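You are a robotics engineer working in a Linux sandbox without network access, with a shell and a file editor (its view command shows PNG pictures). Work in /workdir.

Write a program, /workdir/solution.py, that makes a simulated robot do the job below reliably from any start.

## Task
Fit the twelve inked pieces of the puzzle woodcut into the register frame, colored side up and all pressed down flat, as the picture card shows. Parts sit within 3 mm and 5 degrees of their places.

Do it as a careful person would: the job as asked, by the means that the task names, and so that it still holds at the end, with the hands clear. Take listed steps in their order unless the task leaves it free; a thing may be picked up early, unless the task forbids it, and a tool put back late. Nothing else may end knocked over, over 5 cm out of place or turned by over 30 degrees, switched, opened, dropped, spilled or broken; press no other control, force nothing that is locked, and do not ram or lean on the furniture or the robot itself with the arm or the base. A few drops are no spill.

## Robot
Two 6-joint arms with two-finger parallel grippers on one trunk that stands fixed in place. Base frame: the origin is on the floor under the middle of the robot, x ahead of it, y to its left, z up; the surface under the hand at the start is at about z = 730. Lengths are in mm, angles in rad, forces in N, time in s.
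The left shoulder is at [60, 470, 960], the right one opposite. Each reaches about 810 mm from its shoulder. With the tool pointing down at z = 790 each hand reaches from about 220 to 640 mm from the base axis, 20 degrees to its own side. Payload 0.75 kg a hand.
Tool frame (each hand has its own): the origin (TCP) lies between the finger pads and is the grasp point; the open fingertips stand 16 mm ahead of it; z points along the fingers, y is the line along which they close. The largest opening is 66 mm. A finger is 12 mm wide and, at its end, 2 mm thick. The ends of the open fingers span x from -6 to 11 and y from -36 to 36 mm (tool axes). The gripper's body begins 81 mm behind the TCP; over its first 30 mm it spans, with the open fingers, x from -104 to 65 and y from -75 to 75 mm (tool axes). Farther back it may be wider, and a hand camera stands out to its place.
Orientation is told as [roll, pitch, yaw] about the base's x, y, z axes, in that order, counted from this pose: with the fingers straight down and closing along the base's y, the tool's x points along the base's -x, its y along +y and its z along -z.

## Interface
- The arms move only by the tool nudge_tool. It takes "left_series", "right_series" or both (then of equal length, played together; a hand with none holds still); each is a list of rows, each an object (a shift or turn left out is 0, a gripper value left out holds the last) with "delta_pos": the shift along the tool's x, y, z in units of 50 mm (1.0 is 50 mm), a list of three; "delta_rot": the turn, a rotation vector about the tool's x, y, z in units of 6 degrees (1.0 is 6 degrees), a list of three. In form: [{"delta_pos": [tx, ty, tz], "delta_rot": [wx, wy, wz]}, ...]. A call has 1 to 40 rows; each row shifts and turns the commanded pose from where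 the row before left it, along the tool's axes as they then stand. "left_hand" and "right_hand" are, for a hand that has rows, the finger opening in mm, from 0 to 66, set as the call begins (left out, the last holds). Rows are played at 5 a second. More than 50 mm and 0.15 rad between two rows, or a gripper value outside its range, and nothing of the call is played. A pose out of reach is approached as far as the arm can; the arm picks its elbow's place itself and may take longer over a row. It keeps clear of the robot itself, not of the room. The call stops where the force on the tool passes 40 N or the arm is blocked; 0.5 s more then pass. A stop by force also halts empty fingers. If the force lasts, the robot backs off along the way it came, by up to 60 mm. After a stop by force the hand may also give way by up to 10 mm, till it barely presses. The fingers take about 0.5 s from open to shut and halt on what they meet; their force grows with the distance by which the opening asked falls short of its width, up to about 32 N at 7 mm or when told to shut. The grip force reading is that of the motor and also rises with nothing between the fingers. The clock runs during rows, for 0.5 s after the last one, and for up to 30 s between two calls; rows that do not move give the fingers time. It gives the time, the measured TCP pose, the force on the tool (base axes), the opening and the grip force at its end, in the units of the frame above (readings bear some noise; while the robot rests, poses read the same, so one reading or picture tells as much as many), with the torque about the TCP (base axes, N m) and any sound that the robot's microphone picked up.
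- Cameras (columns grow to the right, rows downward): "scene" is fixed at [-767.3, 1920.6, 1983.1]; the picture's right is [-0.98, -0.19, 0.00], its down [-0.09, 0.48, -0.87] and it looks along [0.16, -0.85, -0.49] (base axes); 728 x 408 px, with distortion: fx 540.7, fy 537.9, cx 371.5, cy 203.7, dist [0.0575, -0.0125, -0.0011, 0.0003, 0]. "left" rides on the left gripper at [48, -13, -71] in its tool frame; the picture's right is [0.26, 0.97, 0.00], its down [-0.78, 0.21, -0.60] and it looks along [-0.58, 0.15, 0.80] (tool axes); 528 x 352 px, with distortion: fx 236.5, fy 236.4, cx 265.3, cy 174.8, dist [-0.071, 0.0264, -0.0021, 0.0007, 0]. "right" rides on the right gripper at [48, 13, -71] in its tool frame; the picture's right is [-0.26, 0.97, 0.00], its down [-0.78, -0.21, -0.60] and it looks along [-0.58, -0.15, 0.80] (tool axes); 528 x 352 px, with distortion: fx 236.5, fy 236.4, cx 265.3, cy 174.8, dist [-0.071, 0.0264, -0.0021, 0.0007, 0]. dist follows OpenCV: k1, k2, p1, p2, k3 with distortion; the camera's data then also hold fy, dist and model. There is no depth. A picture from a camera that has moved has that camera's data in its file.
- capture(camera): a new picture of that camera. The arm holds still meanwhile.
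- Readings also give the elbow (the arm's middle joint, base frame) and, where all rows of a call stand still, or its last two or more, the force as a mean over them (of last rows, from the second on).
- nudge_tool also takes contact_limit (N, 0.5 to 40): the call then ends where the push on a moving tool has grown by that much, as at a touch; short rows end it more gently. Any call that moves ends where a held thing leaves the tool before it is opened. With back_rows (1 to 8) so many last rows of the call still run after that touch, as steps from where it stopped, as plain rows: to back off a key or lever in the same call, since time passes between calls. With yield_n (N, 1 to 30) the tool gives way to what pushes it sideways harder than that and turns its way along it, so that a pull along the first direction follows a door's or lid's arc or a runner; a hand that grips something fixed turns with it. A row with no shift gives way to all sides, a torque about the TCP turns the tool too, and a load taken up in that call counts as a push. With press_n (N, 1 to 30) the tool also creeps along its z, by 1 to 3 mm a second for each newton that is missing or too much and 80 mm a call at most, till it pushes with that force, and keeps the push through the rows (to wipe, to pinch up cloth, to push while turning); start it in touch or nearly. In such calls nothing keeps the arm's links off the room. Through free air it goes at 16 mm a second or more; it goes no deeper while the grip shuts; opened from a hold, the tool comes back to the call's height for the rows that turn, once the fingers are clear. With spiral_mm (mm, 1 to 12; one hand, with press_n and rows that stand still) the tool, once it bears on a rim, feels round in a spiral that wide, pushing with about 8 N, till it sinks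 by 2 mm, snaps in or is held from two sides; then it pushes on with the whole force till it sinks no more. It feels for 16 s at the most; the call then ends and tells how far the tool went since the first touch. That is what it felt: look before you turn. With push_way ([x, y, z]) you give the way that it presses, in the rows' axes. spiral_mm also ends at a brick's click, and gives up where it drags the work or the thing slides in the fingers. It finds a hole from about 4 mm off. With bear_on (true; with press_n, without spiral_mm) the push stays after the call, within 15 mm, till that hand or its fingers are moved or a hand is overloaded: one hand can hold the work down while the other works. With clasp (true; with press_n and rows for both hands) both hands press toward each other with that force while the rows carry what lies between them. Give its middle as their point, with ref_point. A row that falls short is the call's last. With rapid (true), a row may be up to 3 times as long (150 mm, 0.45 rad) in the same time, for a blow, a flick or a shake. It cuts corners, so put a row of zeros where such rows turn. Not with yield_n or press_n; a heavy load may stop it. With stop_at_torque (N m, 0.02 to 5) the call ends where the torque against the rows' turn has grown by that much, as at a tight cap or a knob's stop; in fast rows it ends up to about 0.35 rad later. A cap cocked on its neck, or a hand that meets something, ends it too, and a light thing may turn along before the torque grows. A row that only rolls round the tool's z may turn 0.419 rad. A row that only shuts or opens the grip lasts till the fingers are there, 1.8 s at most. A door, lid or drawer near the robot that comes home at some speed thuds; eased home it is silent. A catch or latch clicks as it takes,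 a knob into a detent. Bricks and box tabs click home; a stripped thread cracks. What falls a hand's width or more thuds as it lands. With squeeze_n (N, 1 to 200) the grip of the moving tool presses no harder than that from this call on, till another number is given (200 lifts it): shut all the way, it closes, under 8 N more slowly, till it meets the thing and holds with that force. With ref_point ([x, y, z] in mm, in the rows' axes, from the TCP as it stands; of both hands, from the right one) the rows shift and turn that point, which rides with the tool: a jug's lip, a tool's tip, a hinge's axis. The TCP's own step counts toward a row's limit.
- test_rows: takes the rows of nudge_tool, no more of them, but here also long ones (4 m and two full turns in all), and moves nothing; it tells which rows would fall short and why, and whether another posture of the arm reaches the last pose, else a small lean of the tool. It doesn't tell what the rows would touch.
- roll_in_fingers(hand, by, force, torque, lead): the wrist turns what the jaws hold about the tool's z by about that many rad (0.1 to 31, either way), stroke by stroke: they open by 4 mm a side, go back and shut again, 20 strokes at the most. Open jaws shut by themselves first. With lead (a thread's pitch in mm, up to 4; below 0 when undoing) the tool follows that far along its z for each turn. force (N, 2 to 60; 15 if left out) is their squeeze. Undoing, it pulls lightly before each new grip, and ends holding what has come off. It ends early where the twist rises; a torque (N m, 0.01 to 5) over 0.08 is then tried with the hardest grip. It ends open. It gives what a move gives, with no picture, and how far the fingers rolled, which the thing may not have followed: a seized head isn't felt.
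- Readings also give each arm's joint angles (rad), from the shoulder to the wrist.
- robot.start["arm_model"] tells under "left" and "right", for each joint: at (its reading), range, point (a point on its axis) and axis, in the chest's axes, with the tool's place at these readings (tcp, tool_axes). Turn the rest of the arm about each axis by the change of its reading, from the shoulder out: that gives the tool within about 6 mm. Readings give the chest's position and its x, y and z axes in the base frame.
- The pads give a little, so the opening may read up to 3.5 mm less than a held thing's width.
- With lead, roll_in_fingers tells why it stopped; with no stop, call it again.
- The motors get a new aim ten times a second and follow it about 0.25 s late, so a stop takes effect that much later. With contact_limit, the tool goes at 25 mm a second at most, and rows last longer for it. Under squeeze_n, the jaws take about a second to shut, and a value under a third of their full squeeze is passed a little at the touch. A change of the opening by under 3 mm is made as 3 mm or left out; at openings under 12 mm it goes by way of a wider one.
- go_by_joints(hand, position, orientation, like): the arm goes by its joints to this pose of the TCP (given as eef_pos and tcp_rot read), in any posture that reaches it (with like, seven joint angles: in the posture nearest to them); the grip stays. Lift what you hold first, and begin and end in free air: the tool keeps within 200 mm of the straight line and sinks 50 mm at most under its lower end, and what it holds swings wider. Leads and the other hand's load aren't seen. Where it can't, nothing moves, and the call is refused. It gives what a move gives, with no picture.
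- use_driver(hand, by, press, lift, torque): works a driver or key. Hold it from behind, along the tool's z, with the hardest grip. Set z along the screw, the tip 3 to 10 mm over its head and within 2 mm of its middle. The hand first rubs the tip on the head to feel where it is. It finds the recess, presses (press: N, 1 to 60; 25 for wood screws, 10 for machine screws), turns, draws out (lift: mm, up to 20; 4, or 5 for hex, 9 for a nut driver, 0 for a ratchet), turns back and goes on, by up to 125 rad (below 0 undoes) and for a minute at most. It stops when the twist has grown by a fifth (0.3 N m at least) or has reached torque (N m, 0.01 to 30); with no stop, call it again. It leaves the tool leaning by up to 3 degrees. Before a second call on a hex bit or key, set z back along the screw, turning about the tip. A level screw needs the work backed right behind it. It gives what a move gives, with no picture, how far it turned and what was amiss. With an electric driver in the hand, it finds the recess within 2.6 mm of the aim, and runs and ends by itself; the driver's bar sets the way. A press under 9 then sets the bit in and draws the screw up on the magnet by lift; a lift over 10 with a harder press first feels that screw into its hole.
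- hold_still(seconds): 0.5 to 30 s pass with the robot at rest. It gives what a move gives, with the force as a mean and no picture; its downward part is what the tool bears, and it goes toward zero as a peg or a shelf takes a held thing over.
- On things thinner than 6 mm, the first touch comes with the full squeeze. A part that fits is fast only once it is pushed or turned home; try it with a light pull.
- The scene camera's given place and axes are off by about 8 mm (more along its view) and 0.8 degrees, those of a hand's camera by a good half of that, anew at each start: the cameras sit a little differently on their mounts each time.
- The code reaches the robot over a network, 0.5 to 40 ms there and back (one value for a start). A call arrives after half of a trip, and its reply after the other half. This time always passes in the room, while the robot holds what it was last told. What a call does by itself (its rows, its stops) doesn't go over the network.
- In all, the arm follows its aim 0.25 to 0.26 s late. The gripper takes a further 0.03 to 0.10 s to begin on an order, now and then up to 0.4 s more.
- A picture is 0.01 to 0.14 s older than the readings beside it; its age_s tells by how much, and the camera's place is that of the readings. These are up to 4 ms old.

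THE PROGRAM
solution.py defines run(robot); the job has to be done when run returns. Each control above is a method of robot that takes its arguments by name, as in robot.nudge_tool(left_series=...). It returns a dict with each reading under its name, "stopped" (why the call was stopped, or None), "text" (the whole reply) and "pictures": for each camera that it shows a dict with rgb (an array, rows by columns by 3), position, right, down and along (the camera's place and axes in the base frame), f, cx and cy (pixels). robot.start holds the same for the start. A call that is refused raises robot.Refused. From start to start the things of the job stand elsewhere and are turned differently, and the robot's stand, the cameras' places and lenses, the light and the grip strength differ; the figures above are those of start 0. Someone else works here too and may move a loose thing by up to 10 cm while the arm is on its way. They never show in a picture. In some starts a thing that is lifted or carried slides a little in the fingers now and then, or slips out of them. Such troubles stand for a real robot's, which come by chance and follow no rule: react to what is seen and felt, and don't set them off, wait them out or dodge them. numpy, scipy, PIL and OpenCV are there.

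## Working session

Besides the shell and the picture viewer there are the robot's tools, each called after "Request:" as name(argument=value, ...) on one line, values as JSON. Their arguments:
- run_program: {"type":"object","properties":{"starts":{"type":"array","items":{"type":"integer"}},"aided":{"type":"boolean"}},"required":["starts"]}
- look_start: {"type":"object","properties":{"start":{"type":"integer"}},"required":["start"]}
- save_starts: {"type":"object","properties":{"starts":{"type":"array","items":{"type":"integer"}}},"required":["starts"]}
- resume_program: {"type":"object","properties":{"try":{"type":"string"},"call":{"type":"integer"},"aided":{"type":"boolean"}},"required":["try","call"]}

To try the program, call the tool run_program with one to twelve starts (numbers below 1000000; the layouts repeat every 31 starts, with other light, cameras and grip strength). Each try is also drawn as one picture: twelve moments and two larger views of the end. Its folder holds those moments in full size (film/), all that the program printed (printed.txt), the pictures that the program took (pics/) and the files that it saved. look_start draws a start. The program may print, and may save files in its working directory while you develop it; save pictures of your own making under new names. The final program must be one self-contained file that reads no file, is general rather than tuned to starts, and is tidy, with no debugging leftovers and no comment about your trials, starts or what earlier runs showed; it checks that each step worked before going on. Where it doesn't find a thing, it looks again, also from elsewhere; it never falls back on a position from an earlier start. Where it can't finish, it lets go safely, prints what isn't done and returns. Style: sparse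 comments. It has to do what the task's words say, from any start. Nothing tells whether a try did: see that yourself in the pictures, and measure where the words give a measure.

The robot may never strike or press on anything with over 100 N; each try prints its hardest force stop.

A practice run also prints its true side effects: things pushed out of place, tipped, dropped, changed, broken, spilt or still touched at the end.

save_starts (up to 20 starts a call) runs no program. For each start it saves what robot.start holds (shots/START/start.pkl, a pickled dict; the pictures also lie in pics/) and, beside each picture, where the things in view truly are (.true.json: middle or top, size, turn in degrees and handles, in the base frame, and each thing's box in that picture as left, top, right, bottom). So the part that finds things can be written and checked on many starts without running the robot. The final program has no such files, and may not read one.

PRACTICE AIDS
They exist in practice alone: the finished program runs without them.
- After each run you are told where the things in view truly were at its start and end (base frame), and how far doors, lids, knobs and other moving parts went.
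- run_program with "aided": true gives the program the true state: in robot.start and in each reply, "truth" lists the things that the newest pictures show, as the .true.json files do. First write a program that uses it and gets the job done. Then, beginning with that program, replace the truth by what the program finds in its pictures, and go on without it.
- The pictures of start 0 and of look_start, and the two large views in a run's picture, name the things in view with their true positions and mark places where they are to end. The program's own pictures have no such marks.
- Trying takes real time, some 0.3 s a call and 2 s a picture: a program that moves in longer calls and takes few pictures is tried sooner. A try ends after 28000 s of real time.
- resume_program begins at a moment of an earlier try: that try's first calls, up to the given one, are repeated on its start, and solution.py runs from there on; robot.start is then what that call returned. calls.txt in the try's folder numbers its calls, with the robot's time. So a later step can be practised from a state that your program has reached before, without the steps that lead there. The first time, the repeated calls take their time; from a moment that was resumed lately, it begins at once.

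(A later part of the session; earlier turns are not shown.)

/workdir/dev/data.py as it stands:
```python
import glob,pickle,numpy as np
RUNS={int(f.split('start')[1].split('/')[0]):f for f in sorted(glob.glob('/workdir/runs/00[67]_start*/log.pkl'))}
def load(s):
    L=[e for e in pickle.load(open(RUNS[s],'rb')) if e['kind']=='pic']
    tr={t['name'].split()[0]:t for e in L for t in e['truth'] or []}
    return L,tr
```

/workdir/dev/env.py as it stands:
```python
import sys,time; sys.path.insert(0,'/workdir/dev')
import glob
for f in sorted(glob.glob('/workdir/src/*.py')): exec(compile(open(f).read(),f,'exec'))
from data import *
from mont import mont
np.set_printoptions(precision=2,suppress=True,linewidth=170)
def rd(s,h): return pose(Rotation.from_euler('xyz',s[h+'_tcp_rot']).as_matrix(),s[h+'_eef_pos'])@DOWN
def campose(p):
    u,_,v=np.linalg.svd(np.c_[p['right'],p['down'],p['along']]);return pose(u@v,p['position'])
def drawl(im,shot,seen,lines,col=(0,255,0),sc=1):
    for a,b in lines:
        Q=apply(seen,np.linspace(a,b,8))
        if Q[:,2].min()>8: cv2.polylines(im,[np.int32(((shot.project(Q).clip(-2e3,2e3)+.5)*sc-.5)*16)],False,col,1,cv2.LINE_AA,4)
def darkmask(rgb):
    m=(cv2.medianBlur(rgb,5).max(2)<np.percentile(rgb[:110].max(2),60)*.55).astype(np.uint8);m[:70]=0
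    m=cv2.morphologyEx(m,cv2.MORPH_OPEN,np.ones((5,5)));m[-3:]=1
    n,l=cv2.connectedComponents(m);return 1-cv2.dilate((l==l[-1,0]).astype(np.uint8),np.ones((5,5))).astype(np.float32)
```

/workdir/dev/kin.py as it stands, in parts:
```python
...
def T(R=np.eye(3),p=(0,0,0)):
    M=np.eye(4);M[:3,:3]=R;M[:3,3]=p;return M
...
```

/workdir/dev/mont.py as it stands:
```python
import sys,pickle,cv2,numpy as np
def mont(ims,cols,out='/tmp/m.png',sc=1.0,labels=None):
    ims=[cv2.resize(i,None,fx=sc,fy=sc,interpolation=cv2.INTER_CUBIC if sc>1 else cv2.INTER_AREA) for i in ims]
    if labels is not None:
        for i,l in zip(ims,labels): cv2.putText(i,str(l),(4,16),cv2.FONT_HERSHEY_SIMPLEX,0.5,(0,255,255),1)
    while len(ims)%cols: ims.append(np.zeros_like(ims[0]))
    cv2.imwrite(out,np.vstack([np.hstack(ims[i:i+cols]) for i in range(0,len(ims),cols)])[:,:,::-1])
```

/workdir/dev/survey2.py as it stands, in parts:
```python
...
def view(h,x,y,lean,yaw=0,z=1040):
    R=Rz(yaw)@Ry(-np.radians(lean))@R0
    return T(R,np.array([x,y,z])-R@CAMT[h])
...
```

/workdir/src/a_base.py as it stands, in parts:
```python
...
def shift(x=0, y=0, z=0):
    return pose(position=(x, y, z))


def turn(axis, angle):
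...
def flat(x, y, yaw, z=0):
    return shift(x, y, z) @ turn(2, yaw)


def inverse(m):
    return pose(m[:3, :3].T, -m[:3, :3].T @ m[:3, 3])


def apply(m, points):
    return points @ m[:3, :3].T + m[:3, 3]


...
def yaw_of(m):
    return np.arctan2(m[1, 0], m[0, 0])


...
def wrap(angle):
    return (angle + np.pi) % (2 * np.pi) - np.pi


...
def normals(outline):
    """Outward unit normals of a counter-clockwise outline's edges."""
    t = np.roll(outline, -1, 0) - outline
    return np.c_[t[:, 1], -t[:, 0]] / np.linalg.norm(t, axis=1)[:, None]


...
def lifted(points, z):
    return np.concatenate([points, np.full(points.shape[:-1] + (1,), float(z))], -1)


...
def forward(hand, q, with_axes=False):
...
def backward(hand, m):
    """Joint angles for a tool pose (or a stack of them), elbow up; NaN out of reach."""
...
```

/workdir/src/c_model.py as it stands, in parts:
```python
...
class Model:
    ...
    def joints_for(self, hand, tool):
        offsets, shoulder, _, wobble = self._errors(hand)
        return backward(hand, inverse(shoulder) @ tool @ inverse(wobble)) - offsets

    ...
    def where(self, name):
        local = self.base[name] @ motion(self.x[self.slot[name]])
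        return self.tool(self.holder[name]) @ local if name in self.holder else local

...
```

```bash
cd /workdir/dev; cat > t_fric2.py <<'E'
from env import *
np.set_printoptions(precision=1)
D={h:[] for h in HANDS};Q={}
for st in sorted(RUNS):
    L=[e for e in pickle.load(open(RUNS[st],'rb')) if e['kind']=='move2'][:9]
    for h in HANDS:
        q=np.array([backward(h,rd(e['s'],h)) for e in L]);c=np.array([backward(h,e['cmd'][h]) for e in L]);D[h].append((q-c)*1000);Q[h]=c
for h in HANDS:
    A=np.array(D[h]);print(h)
    for i in range(9): print(A[:,i].mean(0),A[:,i].std(0),((Q[h][i]-Q[h][i-1])*1000).round() if i else '')
print(np.array(D['right'])[:6,:,4])
print(L[3]['s']['text'][:900])
E
python3 t_fric2.py
```

```text
left
[ 1.3 19.6  4.1 -2.1 -0.7  0.7] [1.2 9.8 4.3 1.5 1.9 2.6] 
[ 1.1 28.7  4.5  3.   6.5 -3.1] [2.7 3.1 3.9 2.1 3.6 3.5] [  -9.  -42.    1. -147. -198.   18.]
[ 1.5 28.5 13.5  4.3  6.  -3.1] [2.5 2.4 5.1 2.5 5.  3.8] [ -29.   -6.  -15. -134. -189.   18.]
[ 1.1  4.5 16.1  5.2  5.6 -3.2] [2.1 1.7 4.  3.2 3.6 4.2] [ -49.   37.  -50. -113. -173.   10.]
[ 1.2 21.3  2.7 -3.   6.3  2.1] [4.  2.7 4.1 4.1 4.2 6.6] [-658. -341.  436.  389. -147. -834.]
[-3.3 20.1  1.3  2.2 -3.8 -3.1] [5.  2.7 4.5 3.8 3.8 7. ] [ 30. -70.  72. -72. 200.  73.]
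[-3.3 19.7 -0.9  1.7 -3.2 -1.7] [2.4 3.  3.6 2.1 3.1 3.6] [ 32. -16.  40. -47. 217.  53.]
[-2.3  1.9 -0.6  1.4 -2.9 -2. ] [3.7 3.7 3.9 1.9 4.6 3.5] [ 28.  35.  25. -28. 218.  36.]
[-2.9  1.3  1.  -0.5  3.9 -5.8] [3.3 4.8 4.9 1.4 5.3 2.9] [ 255.   97.   94.   24. -434.  509.]
right
[ 1.3 15.9  1.3 -1.2 -0.4  0.8] [1.3 5.5 1.2 1.  2.2 2.2] 
[ 1.7 19.6 14.7  1.9  4.7 -0.2] [2.3 2.2 2.9 1.8 4.4 2.8] [ -23.  -39.  -18.  -35. -221.  -14.]
[ 1.5 10.3 13.5  1.5  7.3 -0.3] [3.2 2.2 4.5 3.  5.  4.7] [ -35.    9.  -33.  -19. -220.  -27.]
[ 0.8  3.2 14.2 -0.   7.9 -1.6] [3.3 3.6 4.9 4.9 3.8 6.7] [ -43.   61.  -65.    6. -206.  -44.]
[ 1.2  7.1 14.3  6.  -0.5 -5.7] [2.7 5.1 8.5 3.  5.3 4.3] [ 555.  473. -652. -283.  269.  641.]
[-0.6 32.4  5.  -2.8 -7.1  0.6] [1.9 3.8 6.5 2.1 4.1 2.4] [ 46. -33.  49. 127. 159.  -7.]
[-1.6 22.7  7.3 -3.1 -7.  -0.3] [2.2 3.6 6.  1.5 5.7 2.6] [ 25.   9.   9. 152. 178. -13.]
[-2.1  5.  12.9 -4.4 -4.8 -0.9] [1.4 4.2 5.6 1.6 6.3 2. ] [  6.  42.  -9. 170. 189. -10.]
[ 1.9 22.8 -0.8  2.7  4.5  1.2] [3.7 4.6 4.3 2.5 4.8 5.1] [-356. -415.  794. -149. -573.  -84.]
[[ -3.4   6.4  10.6   6.7   4.9  -4.3   0.9   0.3   6.1]
 [ -0.3   4.1  11.9  13.5  -8.7  -2.   -3.6  -2.5   2.6]
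 [ -0.5   5.2   0.   10.8   1.1  -5.5  -6.8  -3.5   5.1]
 [ -1.2  -2.8  -3.6   3.9  -5.   -0.   -6.3 -10.2  -9.1]
 [  0.6   5.7  14.2  11.3   4.4  -3.6   0.2  -1.4  11.8]
 [ -1.1   4.7   5.3  13.1   0.8  -9.4 -17.8  -7.4   8. ]]
clock: 7.2
left_eef_pos: [462.7, 166.6, 990.0]
left_tcp_rot: [0.009, -0.463, -0.267]
left_ft_force: [-4.3, 2.9, -1.0]
left_ft_torque: [0.05, 0.1, 0.02]
left_grip_width: 0.0
left_grip_force: 26.1
left_joint angles: [0.728, 0.248, 0.0, 1.552, -0.257, 0.942, 0.571]
left_elbow: [157.9, 383.0, 1236.2]
right_eef_pos: [462.6, -353.3, 991.7]
right_tcp_rot: [-0.002, -0.464, 0.264]
right_ft_force: [-4.1, -1.3, -0.2]
right_ft_torque: [-0.01, 0.13, 0.01]
right_grip_width: 0.0
right_grip_force: 26.1
right_joint angles: [0.288, -0.051, 0.0, 1.934, -0.016, 0.796, 0.031]
right_elbow: [103.1, -457.0, 1262.9]
left joints allow a turn about the tool's z of: [3.491, -2.443]
right joints allow a turn about the tool's z of: [2.967, -2.967]
chest position: [-0.0, -0.1, 959.9]
chest axes: [[1.0, 0.0, 0.0], [0.0, 1.0, 0.0], [0.0, 0.0, 1.0]]
```

```bash
cd /workdir/dev; cat > t_fric3.py <<'E'
from env import *
np.set_printoptions(precision=1)
B=pickle.load(open('boot.pkl','rb'))
for mode in range(3):
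    D={h:[] for h in HANDS}
    for st in sorted(RUNS):
        L=[e for e in pickle.load(open(RUNS[st],'rb')) if e['kind']=='move2'][:9]
        for k,h in enumerate(HANDS):
            dq=B[st]['x'][24*k:24*k+6]*(mode>0)*(1 if mode<2 else -1)
            q=np.array([backward(h,rd(e['s'],h)) for e in L]);T0=forward(h,backward(h,L[0]['cmd'][h])+dq)
            c=np.array([backward(h,T0@inverse(L[0]['cmd'][h])@e['cmd'][h])-dq for e in L]);D[h].append((q-c)*1000)
    print(mode,*[np.array(D[h])[:,1:].std(0).mean(0) for h in HANDS])
    if mode==0:
        for h in HANDS:
            A=np.array(D[h])[:,1:];A=A-A.mean(0);print(np.corrcoef(A.reshape(-1,6).T).round(1));print('lag',[round(float(np.corrcoef(A[:,1:,j].ravel(),A[:,:-1,j].ravel())[0,1]),2) for j in range(6)])
L=[e for e in pickle.load(open('../runs/005_start0/log.pkl','rb')) if e['kind']=='move' and e['h']=='right']
q=np.array([backward('right',rd(e['s'],'right')) for e in L]);c=np.array([backward('right',e['cmd']) for e in L]);print(len(L))
for i in range(4,40): print(((c[i]-c[4])*1000),((q[i]-c[i])*1000))
E
python3 t_fric3.py; cat fric.py | head -30
```

```text
0 [3.2 3.  4.2 2.6 4.2 4.4] [2.6 3.7 5.4 2.5 4.9 3.8]
[[ 1.  -0.2  0.2 -0.5 -0.   0.8]
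 [-0.2  1.  -0.7  0.1  0.2 -0.2]
 [ 0.2 -0.7  1.  -0.1 -0.6  0.2]
 [-0.5  0.1 -0.1  1.   0.2 -0.7]
 [-0.   0.2 -0.6  0.2  1.  -0.2]
 [ 0.8 -0.2  0.2 -0.7 -0.2  1. ]]
lag [0.45, 0.38, 0.31, -0.07, 0.15, 0.17]
[[ 1.   0.1 -0.1 -0.5  0.   0.8]
 [ 0.1  1.  -0.7  0.1  0.3  0.1]
 [-0.1 -0.7  1.  -0.1 -0.7 -0.1]
 [-0.5  0.1 -0.1  1.   0.1 -0.7]
 [ 0.   0.3 -0.7  0.1  1.  -0. ]
 [ 0.8  0.1 -0.1 -0.7 -0.   1. ]]
lag [0.17, 0.3, 0.38, 0.15, 0.3, 0.09]
1 [ 7.8 26.5 27.2 24.1 11.4 15.3] [11.4 15.  25.3 19.3 12.6 14.4]
2 [ 6.5 26.1 29.6 23.3 11.1 12.4] [12.1 14.4 25.7 19.  12.5 14.8]
91
[0. 0. 0. 0. 0. 0.] [-2.7  6.8  5.6  1.   3.2  2.8]
[ 3.  0.  0.  0.  0. -0.] [-5.   7.8  4.6 -1.1  4.3  1.5]
[ 6.  0. -0.  0.  0. -0.] [-4.3  8.   6.5  0.   3.8  0.6]
[ 9.  0. -0.  0.  0. -0.] [-2.1  8.4  6.2 -0.1  1.6 -1.1]
[ 3.  0.  0.  0.  0. -0.] [ 1.6  9.6  4.6  0.1  6.4 -3.5]
[-3.  0. -0.  0.  0.  0.] [ 1.9  8.   7.7 -1.4  4.5 -0.4]
[-6.  0. -0.  0.  0. -0.] [ 4.3  8.2  7.2 -0.9  3.4  3.7]
[-9.  0.  0.  0.  0. -0.] [ 3.3  9.1  6.  -0.9  3.8  2.7]
[-12.   0.  -0.   0.   0.  -0.] [ 4.4  9.7  4.9 -1.   4.3  0.8]
[-15.   0.  -0.   0.   0.  -0.] [ 5.8  8.6  5.6 -3.2  1.1  5.4]
[-3.  0. -0.  0.  0.  0.] [-2.8  9.1  5.9 -2.   2.1  5.2]
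[ -3. -40.   0.   0.   0.   0.] [-3.1 38.1  5.6 -0.2  2.1 -3. ]
[ -3. -20.   0.   0.   0.  -0.] [-2.  18.4  4.6  1.7 -0.4 -2.8]
[-3.  0. -0.  0.  0.  0.] [-1.   7.5  5.6 -1.1  3.6  2.5]
[-3. 10. -0.  0.  0. -0.] [-2.3  8.3  6.4  1.   1.3 -0. ]
[-3. 20. -0.  0.  0.  0.] [-2.4  4.1  6.   0.7 -0.6  0.1]
[-3. 30. -0. -0.  0. -0.] [-1.8  4.3  6.1 -0.3 -2.3  1.1]
[-3. 40. -0.  0.  0. -0.] [-2.6  5.7  6.3  0.3 -2.8 -0.3]
[-3. 20. -0.  0.  0. -0.] [-1.7 27.3  4.8  0.1 -1.5  4.7]
[-3.  0. -0.  0.  0.  0.] [-1.  34.8  5.7  0.8 -0.6  0.2]
[ -3. -10.  -0.   0.   0.  -0.] [-1.3 37.   5.2  1.   1.8 -0. ]
[ -3. -20.   0.   0.   0.  -0.] [-0.1 39.5  5.2 -2.4  4.1  3.9]
[ -3. -30.  -0.   0.   0.   0.] [-1.2 35.1  5.4 -0.2  3.4  1.9]
[ -3. -40.   0.   0.   0.   0.] [-1.1 36.7  5.9 -2.7  3.3  5.3]
[-3.  0. -0.  0.  0. -0.] [-1.1  5.9  4.2  3.1 -1.3 -0.7]
[ -3.   0. -40.   0.   0.   0.] [-0.1  8.4 11.4  0.9  1.4  1.4]
[ -3.   0. -20.   0.   0.  -0.] [-0.9  7.8 -5.   2.2  2.3 -1.1]
[-3.  0. -0.  0.  0.  0.] [-0.7  8.5 -5.9 -0.2  3.2  2.4]
[-3.  0. 10.  0.  0. -0.] [-0.9  7.2  3.5 -0.9 -1.9  2.5]
[-3.  0. 20.  0.  0.  0.] [-0.7  8.  -5.5 -0.1  1.7  2.2]
[-3.  0. 30.  0.  0.  0.] [-1.7  8.7 -5.2  1.1  2.7  0.5]
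[-3.  0. 40.  0.  0. -0.] [-0.6  7.9  2.6 -1.3 -3.9  2.6]
[-3.  0. 20.  0.  0.  0.] [-1.3  8.2 11.1  2.   2.2  0.3]
[-3.  0. -0.  0.  0.  0.] [-1.1  8.1 16.6  3.1  0.2  0.2]
[ -3.   0. -10.   0.   0.   0.] [-0.5  7.8 11.7  0.7  1.6  2.1]
[ -3.   0. -20.   0.   0.   0.] [-0.7  8.3 13.4  2.3  1.8  1.1]
def run(robot):
    b=Bot(robot)
    np.set_printoptions(precision=1,suppress=True,linewidth=170)
    def gbj(h,M):
        t=b.s['clock']
        b.s=robot.go_by_joints(hand=h,position=[float(x) for x in M[:3,3]],orientation=[float(x) for x in rpy(M[:3,:3])],like=[float(x) for x in np.insert(ik(h,M),2,0)])
        b.cmd[h]=M
        print('gbj',h,b.s['clock']-t,np.array(b.s[h+'_eef_pos'])-M[:3,3],(joints(b.s,h)-ik(h,M))*1000,[l for l in b.s['text'].split('\n') if not l.startswith(('left_','right_','chest'))])
    gbj('left',T(R0,[300,420,1000]))
    M=T(rmat([0,0,0.3]),[400,-110,800])
    gbj('right',T(rmat([0,0,0.3]),[400,-110,900]))
    b.go('right',M,tail=1)
    h='right';q0=ik(h,M)
    print('err',(joints(b.s,h)-q0)*1000)
    b.cap(h,'fr')
    amp=np.array([.012,.04,.04,.03,.04,.03])
    for j in range(6):
        print('joint',j)
        for f in (-1,-.5,0,.25,.5,.75,1,.5,0,-.25,-.5,-.75,-1,0):
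            q=q0.copy();q[j]+=f*amp[j]
            b.play(h,line(b.cmd[h],fk(h,q)),tail=1);b.cap(h,'fr')
            print(round(f*amp[j]*1000,1),(joints(b.s,h)-q)*1000,np.array(b.s[h+'_ft_force']))
    b.go(h,T(rmat([0,0,0.3]),[400,-110,900]))
    b.jgo('right',T(R0,[330,-90,860]))
    b.jgo('left',T(Rz(-np.pi/2)@Ry(-1.0)@R0,[330,130,870]),tail=1)
    for yaw in (0,0.8,1.57,2.6):
        b.jgo('right',T(rmat([0,0,yaw]),[330,-70,840]),tail=1);b.cap('left','side')
    b.save()
```

```bash
cd /workdir; cat > src/e_plan.py <<'E'


# ---------------------------------------------------------------- grasps and room

HOVER = 32.0
LEANS = np.arange(-36, 45, 4) * DEG
BODY = np.array([(-104, 28, -98), (-104, -28, -98), (-104, 28, -150), (-104, -28, -150), (64, 26, -66),
                 (64, -26, -66), (28, 75, -81), (28, -75, -81), (-28, 75, -81), (-28, -75, -81),
                 (28, 60, -45), (28, -60, -45), (-28, 55, -50), (-28, -55, -50),
                 (35, 35, -200), (35, -35, -200), (-35, 35, -200), (-35, -35, -200)], float)
FINGER_SKIN = np.array([(-1.5, 0, 15.5), (9, 0, 15.5), (-1.5, 2, 15.5), (9, 2, 15.5), (-5, 1, 6), (-4, 6, 6),
                        (11, 6, 6), (-9, 2, -5), (-7, 10, -5), (13, 10, -5)], float)


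def finger_points(opening):
    points = FINGER_SKIN + np.multiply.outer(opening, (0, 0.5, 0))[..., None, :]
    return np.concatenate([points, points * (1, -1, 1)], -2)


def placed_points(poses, points):
    return points @ np.swapaxes(poses[..., :3, :3], -1, -2) + poses[..., None, :3, 3]


def pinches(name):
    """Ways to pinch a piece by its sides: (cost, pose of the fingertips' middle, width)."""
    outline = OUTLINE[name]
    points, centre = rim(outline, 0.4), FACE[name].mean(0)[:2]
    sides = np.arctan2(*normals(outline).T[::-1]) - np.pi / 2
    options = []
    for angle in np.unique(np.round(np.r_[sides, np.arange(0, np.pi, 6 * DEG)] % np.pi, 2)):
        x, y = apply(turn(2, -angle), lifted(points - centre, 0))[:, :2].T

        def rate(middle):
            strip = np.abs(x - middle) <= 5
            if not strip.any():
                return np.inf, 0, 0
            cost, touch = 0, []
            for side in (1, -1):
                xs, ys = x[strip] - middle, side * y[strip]
                top = xs[ys > ys.max() - 0.15]
                outer = ys[np.abs(xs - xs[ys.argmax()]) > 2.5]
                slope = np.arctan((ys.max() - outer.max()) / 2.5) if len(outer) else 1.0
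                if np.ptp(top) < 5:
                    cost += 0.7 if np.abs(top).max() < 4.2 else 0.3 + (slope / (13 * DEG)) ** 2
                touch.append((top.min(), top.max()))
            apart = max(0, touch[0][0] - touch[1][1], touch[1][0] - touch[0][1])
            width = np.ptp(y[strip])
            return cost + (apart / max(width, 1) / 0.25) ** 2, (y[strip].max() + y[strip].min()) / 2, width

        middles = np.arange(-30, 31, 1.5)
        rated = np.array([rate(m) for m in middles])
        for i in range(1, len(middles) - 1):
            cost = rated[i - 1:i + 2, 0].max() + (middles[i] / 14) ** 2
            if cost < 6 and 14 < rated[i, 2] and rated[i - 1:i + 2, 2].max() < 56:
                options.append((cost + max(0, rated[i, 2] - 50) / 10, angle, middles[i], rated[i, 1], rated[i, 2]))
    kept = []
    for o in sorted(options):
        if all(abs(wrap(2 * (o[1] - k[1]))) > 16 * DEG or abs(o[2] - k[2]) > 7 for k in kept):
            kept.append(o)
    return [(cost, flat(*centre, angle) @ shift(middle, y, THICK), width) for cost, angle, middle, y, width in kept]


class Grasps:
    """All grasps of a piece: tool poses in its axes. The tool leans only about the line of closing."""

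    def __init__(self, name):
        rows = []
        for cost, middle, width in pinches(name):
            for flip in (0, np.pi):
                for lean in LEANS:
                    depth = 6.5 - 2.5 * abs(np.sin(lean))
                    tool = middle @ shift(z=-depth) @ turn(2, flip) @ turn(1, -lean) @ DOWN @ shift(*-TIP)
                    # A positive lean lowers the camera and flattens its view.
                    awkward = (lean / (20 * DEG)) ** 2 if lean > 0 else (lean / (36 * DEG)) ** 2
                    rows.append((cost + awkward, tool, width))
        self.cost, self.tool, self.width = map(np.array, zip(*rows))
        self.opening = np.minimum(self.width + 14, 66)


def strain(q):
    """How uneasy postures are: 0 at ease, infinite out of range."""
    q = np.nan_to_num(q, nan=9.0)
    room = np.minimum(q - LOWEST, HIGHEST - q)
    cost = (np.maximum(0, 0.95 - q[..., 2]) / 0.25) ** 2 + (np.maximum(0, 0.15 - room[..., 1]) / 0.09) ** 2
    cost += (np.maximum(0, 0.3 - room[..., 5]) / 0.15) ** 2 + (np.maximum(0, 0.6 - q[..., 4]) / 0.25) ** 2
    fine = (room.min(-1) > 0.02) & (room[..., 5] > 0.1) & (q[..., 2] > 0.48) & (q[..., 4] > 0.25)
    return np.where(fine & (np.abs(q[..., 3]) < 1.6), cost, np.inf)


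class Room:
    """Heights of what stands on the table, and the card."""

    CORNER, CELL = np.array([100, -700]), 1.0

    def __init__(self, eyes, without=None, margin=2):
        model, self.card = eyes.model, eyes.card
        self.heights = np.full((1500, 850), TABLE, np.float32)
        frame = model.where('frame')
        if self.card is None:
            self.card = frame @ shift(y=160)
        self._raise(frame, OUTER, TABLE + RAIL)
        self._raise(frame, INNER, TABLE + FLOOR)
        others = [n for n in PIECES if n in model.base and n != without and n not in model.holder]
        for top, n in sorted((apply(model.where(n), LINES[n][:, 0])[:, 2].max(), n) for n in others):
            self._raise(model.where(n), OUTLINE[n], top)
        self.heights = cv2.dilate(self.heights, cv2.getStructuringElement(cv2.MORPH_ELLIPSE, (2 * margin + 1,) * 2))

    def _raise(self, where, outline, height):
        corners = (apply(where, lifted(outline, THICK / 2))[:, :2] - self.CORNER) / self.CELL
        cv2.fillPoly(self.heights, [np.int32(corners * 16)], float(height), shift=4)

    def above(self, points):
        cell = np.round((points[..., :2] - self.CORNER) / self.CELL).astype(int)
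        rows, columns = self.heights.shape
        return points[..., 2] - self.heights[cell[..., 1].clip(0, rows - 1), cell[..., 0].clip(0, columns - 1)]

    def before_card(self, points):
        p = apply(inverse(self.card @ CARD_SLOPE), points)
        return np.maximum(np.maximum(p[..., 2], np.abs(p[..., 0]) - 220), p[..., 1] - 315)

    def hand_cost(self, tools, opening):
        """Cost of how near the hand's body comes to the card and the table."""
        body = placed_points(tools, BODY)
        gap = np.minimum(self.before_card(body).min(-1), body[..., 2].min(-1) - TABLE - 22)
        gap = np.minimum(gap, self.before_card(placed_points(tools, finger_points(opening))).min(-1) + 6)
        return np.where(gap > 10, (np.maximum(0, 25 - gap) / 12) ** 2, np.inf)

    def finger_cost(self, tools, width, opening):
        gap = np.minimum(*[self.above(placed_points(tools, finger_points(w))).min(-1) for w in (width, opening)])
        return np.where(gap > 0.5, 0.0, np.inf)


def reach_cost(model, room, hand, tools, opening):
    low, high = (strain(model.joints_for(hand, shift(z=z) @ tools)) for z in (-2, HOVER + 12))
    return np.maximum(low, high) + room.hand_cost(tools, opening)
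E
cat > dev/t_gr.py <<'E'
from env import *
t=time.time();ims=[]
for n in PIECES:
    P=pinches(n);im=np.zeros((300,330,3),np.uint8);f=lambda p:np.int32((p[:,:2]*[3,-3]+[165,150])*16)
    cv2.polylines(im,[f(OUTLINE[n])],True,(255,255,255),1,cv2.LINE_AA,4)
    for c,M,w in P[::-1]:
        col=(0,255,0) if c<1 else (255,255,0) if c<2.5 else (255,100,0) if c<4 else (120,0,120)
        for s in(1,-1): cv2.polylines(im,[f(apply(M,np.array([[-5,s*w/2,0],[5,s*w/2,0]])))],False,col,2,cv2.LINE_AA,4)
        cv2.polylines(im,[f(apply(M,np.array([[0,-w/2,0],[0,w/2,0]])))],False,col,1,cv2.LINE_AA,4)
    ims.append(im);print(n,len(P),[(round(float(c),1),round(yaw_of(M)/DEG),round(w)) for c,M,w in P[:6]])
print(time.time()-t);mont(ims,4,labels=PIECES)
E
cd dev; python3 t_gr.py
```

```text
grey 26 [(0.5, 174, 35), (0.8, 174, 36), (1.0, 0, 36), (1.3, 96, 53), (1.5, 101, 54), (1.7, 174, 37)]
blue 18 [(1.1, 0, 23), (1.5, 174, 21), (1.6, 8, 24), (1.8, 174, 23), (1.8, 165, 22), (2.1, 165, 24)]
teal 31 [(0.0, 0, 49), (0.3, 0, 49), (0.3, 0, 49), (1.1, 0, 49), (1.2, 90, 55), (1.4, 0, 49)]
green 17 [(0.9, 144, 35), (1.1, 174, 31), (1.4, 0, 31), (1.7, 8, 46), (1.9, 144, 34), (2.2, 156, 37)]
brown 20 [(0.7, 0, 31), (1.7, 12, 31), (1.8, 168, 31), (2.0, 174, 29), (2.0, 6, 29), (2.1, 0, 31)]
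yellow 28 [(0.3, 90, 53), (0.6, 90, 53), (0.7, 0, 48), (1.2, 90, 53), (1.5, 90, 53), (2.0, 12, 49)]
white 19 [(0.0, 90, 41), (0.3, 90, 41), (0.3, 90, 41), (1.1, 90, 41), (2.4, 78, 43), (2.6, 90, 41)]
pink 18 [(0.4, 138, 39), (0.5, 95, 35), (0.8, 95, 34), (0.9, 90, 35), (1.1, 138, 38), (1.4, 126, 40)]
red 21 [(1.0, 90, 28), (1.2, 0, 55), (1.3, 90, 29), (1.3, 90, 27), (2.1, 90, 31), (2.1, 90, 25)]
black 14 [(0.5, 90, 21), (1.1, 90, 20), (1.4, 90, 33), (2.1, 90, 20), (2.5, 48, 33), (2.6, 90, 33)]
purple 16 [(1.1, 0, 46), (1.6, 135, 49), (2.0, 168, 31), (2.0, 174, 46), (2.4, 12, 48), (2.9, 168, 29)]
orange 18 [(2.0, 12, 39), (2.3, 90, 53), (2.7, 0, 53), (2.7, 0, 39), (3.0, 12, 42), (3.0, 0, 37)]
1.481107473373413
```

View /tmp/m.png

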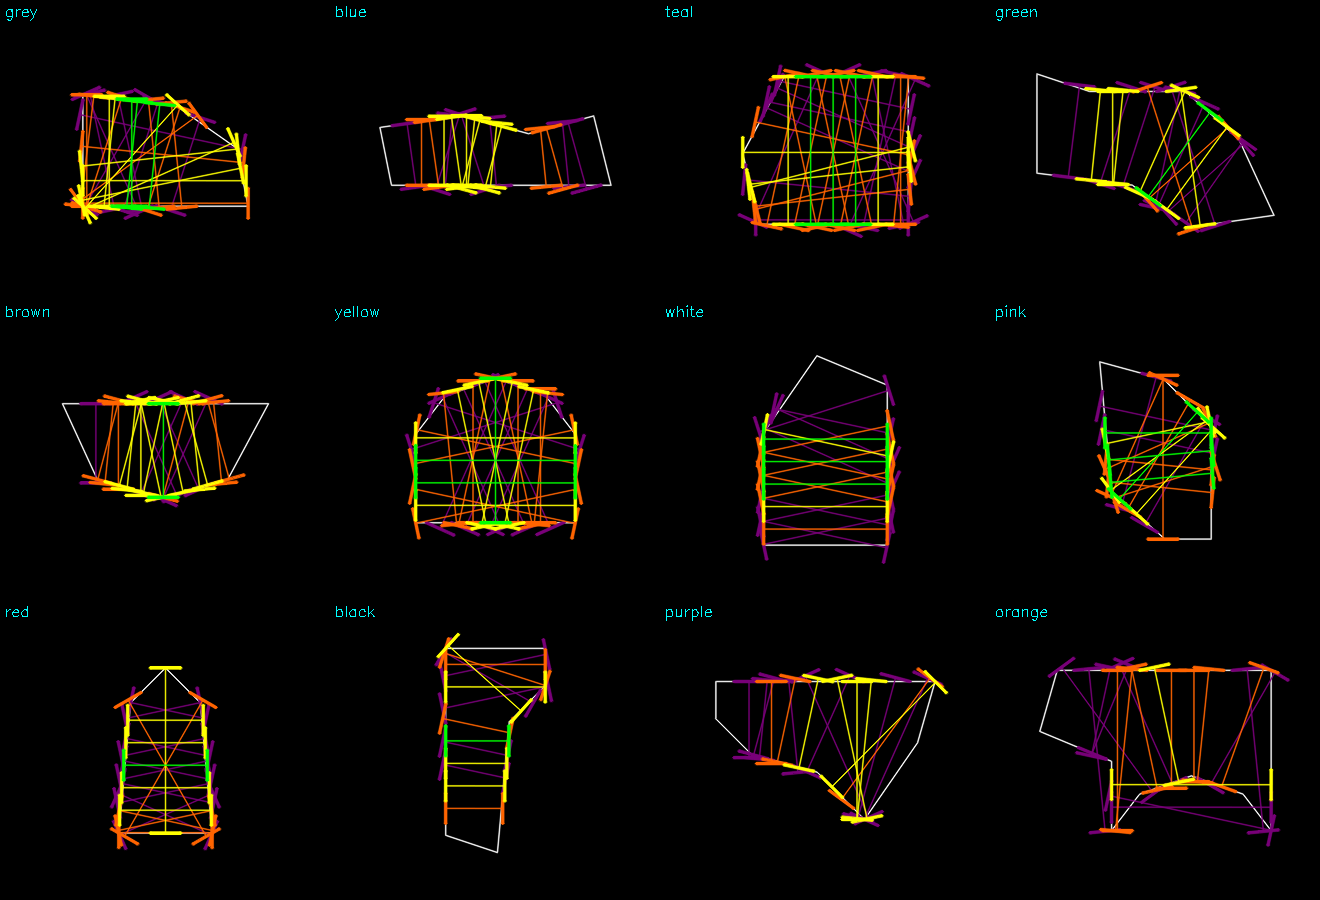

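```bash
cd /workdir; ls -la . src dev; cat src/a_base.py
```

```text
.:
total 40
drwxr-xr-x  8 agent agent 4096 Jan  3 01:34 .
drwxr-xr-x 22 root  root  4096 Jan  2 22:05 ..
drwxr-xr-x  2 agent agent 4096 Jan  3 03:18 dev
drwxr-xr-x  2 agent agent 4096 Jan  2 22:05 pics
drwxr-xr-x 22 agent agent 4096 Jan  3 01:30 runs
drwxr-xr-x 22 agent agent 4096 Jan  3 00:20 shots
-rw-r--r--  1 agent agent 6574 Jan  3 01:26 solution.py
drwxr-xr-x  2 agent agent 4096 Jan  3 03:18 src
drwxr-xr-x  3 agent agent 4096 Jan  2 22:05 start0

dev:
total 6724
drwxr-xr-x 2 agent agent    4096 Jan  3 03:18 .
drwxr-xr-x 8 agent agent    4096 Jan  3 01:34 ..
-rw-r--r-- 1 agent agent   11948 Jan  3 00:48 Cs0.pkl
-rw-r--r-- 1 agent agent   11982 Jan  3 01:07 Cs1.pkl
-rw-r--r-- 1 agent agent     991 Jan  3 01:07 W0.pkl
-rw-r--r-- 1 agent agent    5116 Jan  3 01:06 ba0.py
-rw-r--r-- 1 agent agent 4549148 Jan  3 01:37 boot.pkl
-rw-r--r-- 1 agent agent    3894 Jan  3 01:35 boot.py
-rw-r--r-- 1 agent agent 2065633 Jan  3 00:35 card.png
-rw-r--r-- 1 agent agent    2631 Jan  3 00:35 card.py
-rw-r--r-- 1 agent agent    2810 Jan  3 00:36 card2.py
-rw-r--r-- 1 agent agent     970 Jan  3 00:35 cardH.pkl
-rw-r--r-- 1 agent agent    2109 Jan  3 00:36 cardU.pkl
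-rw-r--r-- 1 agent agent    1652 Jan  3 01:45 col.py
-rw-r--r-- 1 agent agent     314 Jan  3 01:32 data.py
-rw-r--r-- 1 agent agent    1015 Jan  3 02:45 env.py
-rw-r--r-- 1 agent agent    5604 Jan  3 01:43 finger.pkl
-rw-r--r-- 1 agent agent    3183 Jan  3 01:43 finger.py
-rw-r--r-- 1 agent agent    5508 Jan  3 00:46 fit0.py
-rw-r--r-- 1 agent agent    2714 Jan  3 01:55 frames.pkl
-rw-r--r-- 1 agent agent    1395 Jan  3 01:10 fric.py
-rw-r--r-- 1 agent agent    1173 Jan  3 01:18 fric_an.py
-rw-r--r-- 1 agent agent    1113 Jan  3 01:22 fric_an2.py
-rw-r--r-- 1 agent agent    2678 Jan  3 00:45 geo.py
-rw-r--r-- 1 agent agent    1443 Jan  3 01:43 hull.py
-rw-r--r-- 1 agent agent    1640 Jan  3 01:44 hull2.py
-rw-r--r-- 1 agent agent    2050 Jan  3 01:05 kfit.py
-rw-r--r-- 1 agent agent    3510 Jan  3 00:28 kin.py
-rw-r--r-- 1 agent agent    2478 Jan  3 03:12 lay1.pkl
-rw-r--r-- 1 agent agent    2478 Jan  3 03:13 lay11.pkl
-rw-r--r-- 1 agent agent    2478 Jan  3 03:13 lay13.pkl
-rw-r--r-- 1 agent agent    2310 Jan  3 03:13 lay15.pkl
-rw-r--r-- 1 agent agent    2478 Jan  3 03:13 lay16.pkl
-rw-r--r-- 1 agent agent    2478 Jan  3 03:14 lay17.pkl
-rw-r--r-- 1 agent agent    2478 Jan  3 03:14 lay18.pkl
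-rw-r--r-- 1 agent agent    2478 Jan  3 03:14 lay19.pkl
-rw-r--r-- 1 agent agent    2478 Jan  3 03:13 lay2.pkl
-rw-r--r-- 1 agent agent    2478 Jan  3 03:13 lay3.pkl
-rw-r--r-- 1 agent agent    2478 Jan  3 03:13 lay4.pkl
-rw-r--r-- 1 agent agent    2478 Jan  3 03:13 lay5.pkl
-rw-r--r-- 1 agent agent    2311 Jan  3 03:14 lay6.pkl
-rw-r--r-- 1 agent agent    2478 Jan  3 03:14 lay7.pkl
-rw-r--r-- 1 agent agent    2478 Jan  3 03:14 lay8.pkl
-rw-r--r-- 1 agent agent    2478 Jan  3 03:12 lay9.pkl
-rw-r--r-- 1 agent agent     497 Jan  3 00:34 mont.py
-rw-r--r-- 1 agent agent    4496 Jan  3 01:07 pred_left.pkl
-rw-r--r-- 1 agent agent    7574 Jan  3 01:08 pred_right.pkl
-rw-r--r-- 1 agent agent    2559 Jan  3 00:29 survey.py
-rw-r--r-- 1 agent agent    3064 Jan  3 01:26 survey2.py
-rw-r--r-- 1 agent agent    2200 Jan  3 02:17 t_card.py
-rw-r--r-- 1 agent agent    1737 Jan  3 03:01 t_edge.py
-rw-r--r-- 1 agent agent     563 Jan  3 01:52 t_fing.py
-rw-r--r-- 1 agent agent    1266 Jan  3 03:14 t_fric.py
-rw-r--r-- 1 agent agent     560 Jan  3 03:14 t_fric2.py
-rw-r--r-- 1 agent agent    1190 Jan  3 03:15 t_fric3.py
-rw-r--r-- 1 agent agent     724 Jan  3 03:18 t_gr.py
-rw-r--r-- 1 agent agent     972 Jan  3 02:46 t_q.py
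-rw-r--r-- 1 agent agent    1482 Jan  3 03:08 t_surv.py

src:
total 60
drwxr-xr-x 2 agent agent  4096 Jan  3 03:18 .
drwxr-xr-x 8 agent agent  4096 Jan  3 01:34 ..
-rw-r--r-- 1 agent agent  6555 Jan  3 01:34 a_base.py
-rw-r--r-- 1 agent agent  6726 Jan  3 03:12 b_edges.py
-rw-r--r-- 1 agent agent  7931 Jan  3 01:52 b_find.py
-rw-r--r-- 1 agent agent  5790 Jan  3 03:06 c_model.py
-rw-r--r-- 1 agent agent 10636 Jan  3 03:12 d_eyes.py
-rw-r--r-- 1 agent agent  6805 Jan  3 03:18 e_plan.py
"""Fits the twelve pieces of the puzzle woodcut into the register frame.

The hand cameras find the frame and the pieces by their edges, and the same
pictures calibrate the arms. Lengths are in mm, angles in rad.
"""
import cv2
import numpy as np
from scipy.ndimage import minimum_filter1d
from scipy.spatial.transform import Rotation

DEG = np.pi / 180


# ---------------------------------------------------------------- poses

def pose(rotation=np.eye(3), position=(0, 0, 0)):
    m = np.eye(4)
    m[:3, :3], m[:3, 3] = rotation, position
    return m


def shift(x=0, y=0, z=0):
    return pose(position=(x, y, z))


def turn(axis, angle):
    m = np.eye(4)
    i, j = (axis + 1) % 3, (axis + 2) % 3
    m[i, i] = m[j, j] = np.cos(angle)
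    m[j, i] = np.sin(angle)
    m[i, j] = -m[j, i]
    return m


def flat(x, y, yaw, z=0):
    return shift(x, y, z) @ turn(2, yaw)


def inverse(m):
    return pose(m[:3, :3].T, -m[:3, :3].T @ m[:3, 3])


def apply(m, points):
    return points @ m[:3, :3].T + m[:3, 3]


def motion(v):
    return pose(cv2.Rodrigues(np.array(v[3:], float))[0], v[:3])


def twist(m):
    return np.r_[m[:3, 3], Rotation.from_matrix(m[:3, :3]).as_rotvec()]


def adjoint(m):
    a = np.zeros((6, 6))
    a[:3, :3] = a[3:, 3:] = m[:3, :3]
    a[:3, 3:] = np.cross(m[:3, 3], m[:3, :3].T).T
    return a


def yaw_of(m):
    return np.arctan2(m[1, 0], m[0, 0])


def tilt_of(m):
    return np.arccos(np.clip(m[2, 2], -1, 1))


def wrap(angle):
    return (angle + np.pi) % (2 * np.pi) - np.pi


def spread(xy, z, tilt, yaw):
    return np.diag(np.square([xy, xy, z, tilt * DEG, tilt * DEG, yaw * DEG]))


# ---------------------------------------------------------------- outlines

def normals(outline):
    """Outward unit normals of a counter-clockwise outline's edges."""
    t = np.roll(outline, -1, 0) - outline
    return np.c_[t[:, 1], -t[:, 0]] / np.linalg.norm(t, axis=1)[:, None]


def grown(outline, by):
    n = normals(outline)
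    m = np.roll(n, 1, 0)
    return outline + by * (n + m) / (1 + (n * m).sum(1))[:, None]


def distance(outline, points):
    """Signed distance of points from an outline, negative inside."""
    t = np.roll(outline, -1, 0) - outline
    d = points[..., None, :2] - outline
    s = np.clip((d * t).sum(-1) / (t * t).sum(-1), 0, 1)
    gap = np.sqrt(np.square(d - s[..., None] * t).sum(-1).min(-1))
    spans = (d[..., 1] < 0) != (d[..., 1] < t[:, 1])
    left = (t[:, 0] * d[..., 1] - t[:, 1] * d[..., 0]) * t[:, 1] > 0
    return np.where((spans & left).sum(-1) % 2, -gap, gap)


def rim(outline, step):
    return np.concatenate([
        np.linspace(a, b, int(np.linalg.norm(b - a) / step) + 1, endpoint=False)
        for a, b in zip(outline, np.roll(outline, -1, 0))])


def grid(xs, ys):
    return np.stack(np.meshgrid(xs, ys), -1)


def lifted(points, z):
    return np.concatenate([points, np.full(points.shape[:-1] + (1,), float(z))], -1)


def rectangle(a, b):
    return np.array([[-a, -b], [a, -b], [a, b], [-a, b]], float)


# ---------------------------------------------------------------- the puzzle

TABLE = 730.0
THICK = 18.0
RAIL = 17.8
FLOOR = 6.0
INNER = rectangle(90.4, 67.9)
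OUTER = rectangle(110.0, 87.5)

# The block as the picture card shows it: x to the right, y up, 180 x 135.
DRAWING = {
    'grey': [(0, 0), (56, 0), (52, 20), (32, 34), (0, 38)],
    'blue': [(56, 0), (130, 0), (124, 24), (102, 18), (80, 24), (52, 20)],
    'teal': [(130, 0), (180, 0), (180, 50), (138, 50), (124, 24)],
    'green': [(0, 38), (32, 34), (52, 20), (80, 24), (68, 50), (50, 66), (18, 66), (0, 72)],
    'brown': [(80, 24), (102, 18), (124, 24), (138, 50), (68, 50)],
    'yellow': [(126, 50), (180, 50), (180, 80), (170, 93), (153, 99), (136, 93), (126, 80)],
    'white': [(84, 50), (126, 50), (126, 104), (102, 114), (84, 88)],
    'pink': [(50, 66), (68, 50), (84, 50), (84, 88), (68, 104), (46, 110)],
    'red': [(18, 66), (50, 66), (46, 110), (34, 122), (22, 110)],
    'black': [(0, 72), (18, 66), (22, 110), (34, 122), (34, 135), (0, 135)],
    'purple': [(34, 135), (34, 122), (46, 110), (68, 104), (84, 88), (102, 114), (108, 135)],
    'orange': [(108, 135), (102, 114), (126, 104), (126, 80), (136, 93), (153, 99), (170, 93),
               (180, 80), (180, 135)],
}
OUTLINE, HOME = {}, {}
for _name, _corners in DRAWING.items():
    _cut = grown(np.array(_corners, float), -0.4)
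    _middle = (_cut.min(0) + _cut.max(0)) / 2
    OUTLINE[_name], HOME[_name] = _cut - _middle, _middle - (90, 67.5)
PIECES = list(DRAWING)


# ---------------------------------------------------------------- the arms

HANDS = ('left', 'right')
SIDE = {'left': 1, 'right': -1}
SHOULDER = {h: np.array([60.0, 470.0 * SIDE[h], 960.0]) for h in HANDS}
SIGNS = {'left': np.array([-1, 1, 1, -1, 1, -1]), 'right': np.ones(6)}
AXES = (2, 1, 1, 2, 1, 2)
LINKS = ((0, 0, 0), (60, 0, 300), (0, 0, 300), (0, 0, 0), (0, 0, 0), (0, 0, 199.8))
LOWEST = np.array([-3.054, -1.815, 0.035, -3.054, -1.833, -3.054])
HIGHEST = np.array([3.054, 1.222, 3.107, 3.054, 2.199, 3.054])
DOWN = pose(np.diag([-1.0, 1.0, -1.0]))


def forward(hand, q, with_axes=False):
    m = pose(position=SHOULDER[hand])
    screws = []
    for axis, link, angle, sign in zip(AXES, LINKS, q, SIGNS[hand]):
        if with_axes:
            screws.append(sign * np.r_[np.cross(m[:3, 3], m[:3, axis]), m[:3, axis]])
        m = m @ turn(axis, sign * angle) @ shift(*link)
    return (m, np.array(screws).T) if with_axes else m


def backward(hand, m):
    """Joint angles for a tool pose (or a stack of them), elbow up; NaN out of reach."""
    w = m[..., :3, 3] - m[..., :3, 2] * LINKS[5][2] - SHOULDER[hand]
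    upper, fore, crook = np.hypot(60, 300), 300, np.arctan2(60, 300)
    c = ((w * w).sum(-1) - upper ** 2 - fore ** 2) / (2 * upper * fore)
    bend = np.arccos(np.where(np.abs(c) <= 1, c, np.nan))
    q1 = np.arctan2(w[..., 1], w[..., 0])
    q2 = (np.arctan2(np.hypot(w[..., 0], w[..., 1]), w[..., 2]) - crook
          - np.arctan2(fore * np.sin(bend), upper + fore * np.cos(bend)))
    q3 = bend + crook
    c1, s1, c2, s2 = np.cos(q1), np.sin(q1), np.cos(q2 + q3), np.sin(q2 + q3)
    forearm = np.stack([np.stack([c1 * c2, s1 * c2, -s2], -1),
                        np.stack([-s1, c1, 0 * c1], -1),
                        np.stack([c1 * s2, s1 * s2, c2], -1)], -2)
    r = forearm @ m[..., :3, :3]
    wrist = (np.arctan2(r[..., 1, 2], r[..., 0, 2]), np.arccos(np.clip(r[..., 2, 2], -1, 1)),
             np.arctan2(r[..., 2, 1], -r[..., 2, 0]))
    return np.stack((q1, q2, q3) + wrist, -1) * SIGNS[hand]
```

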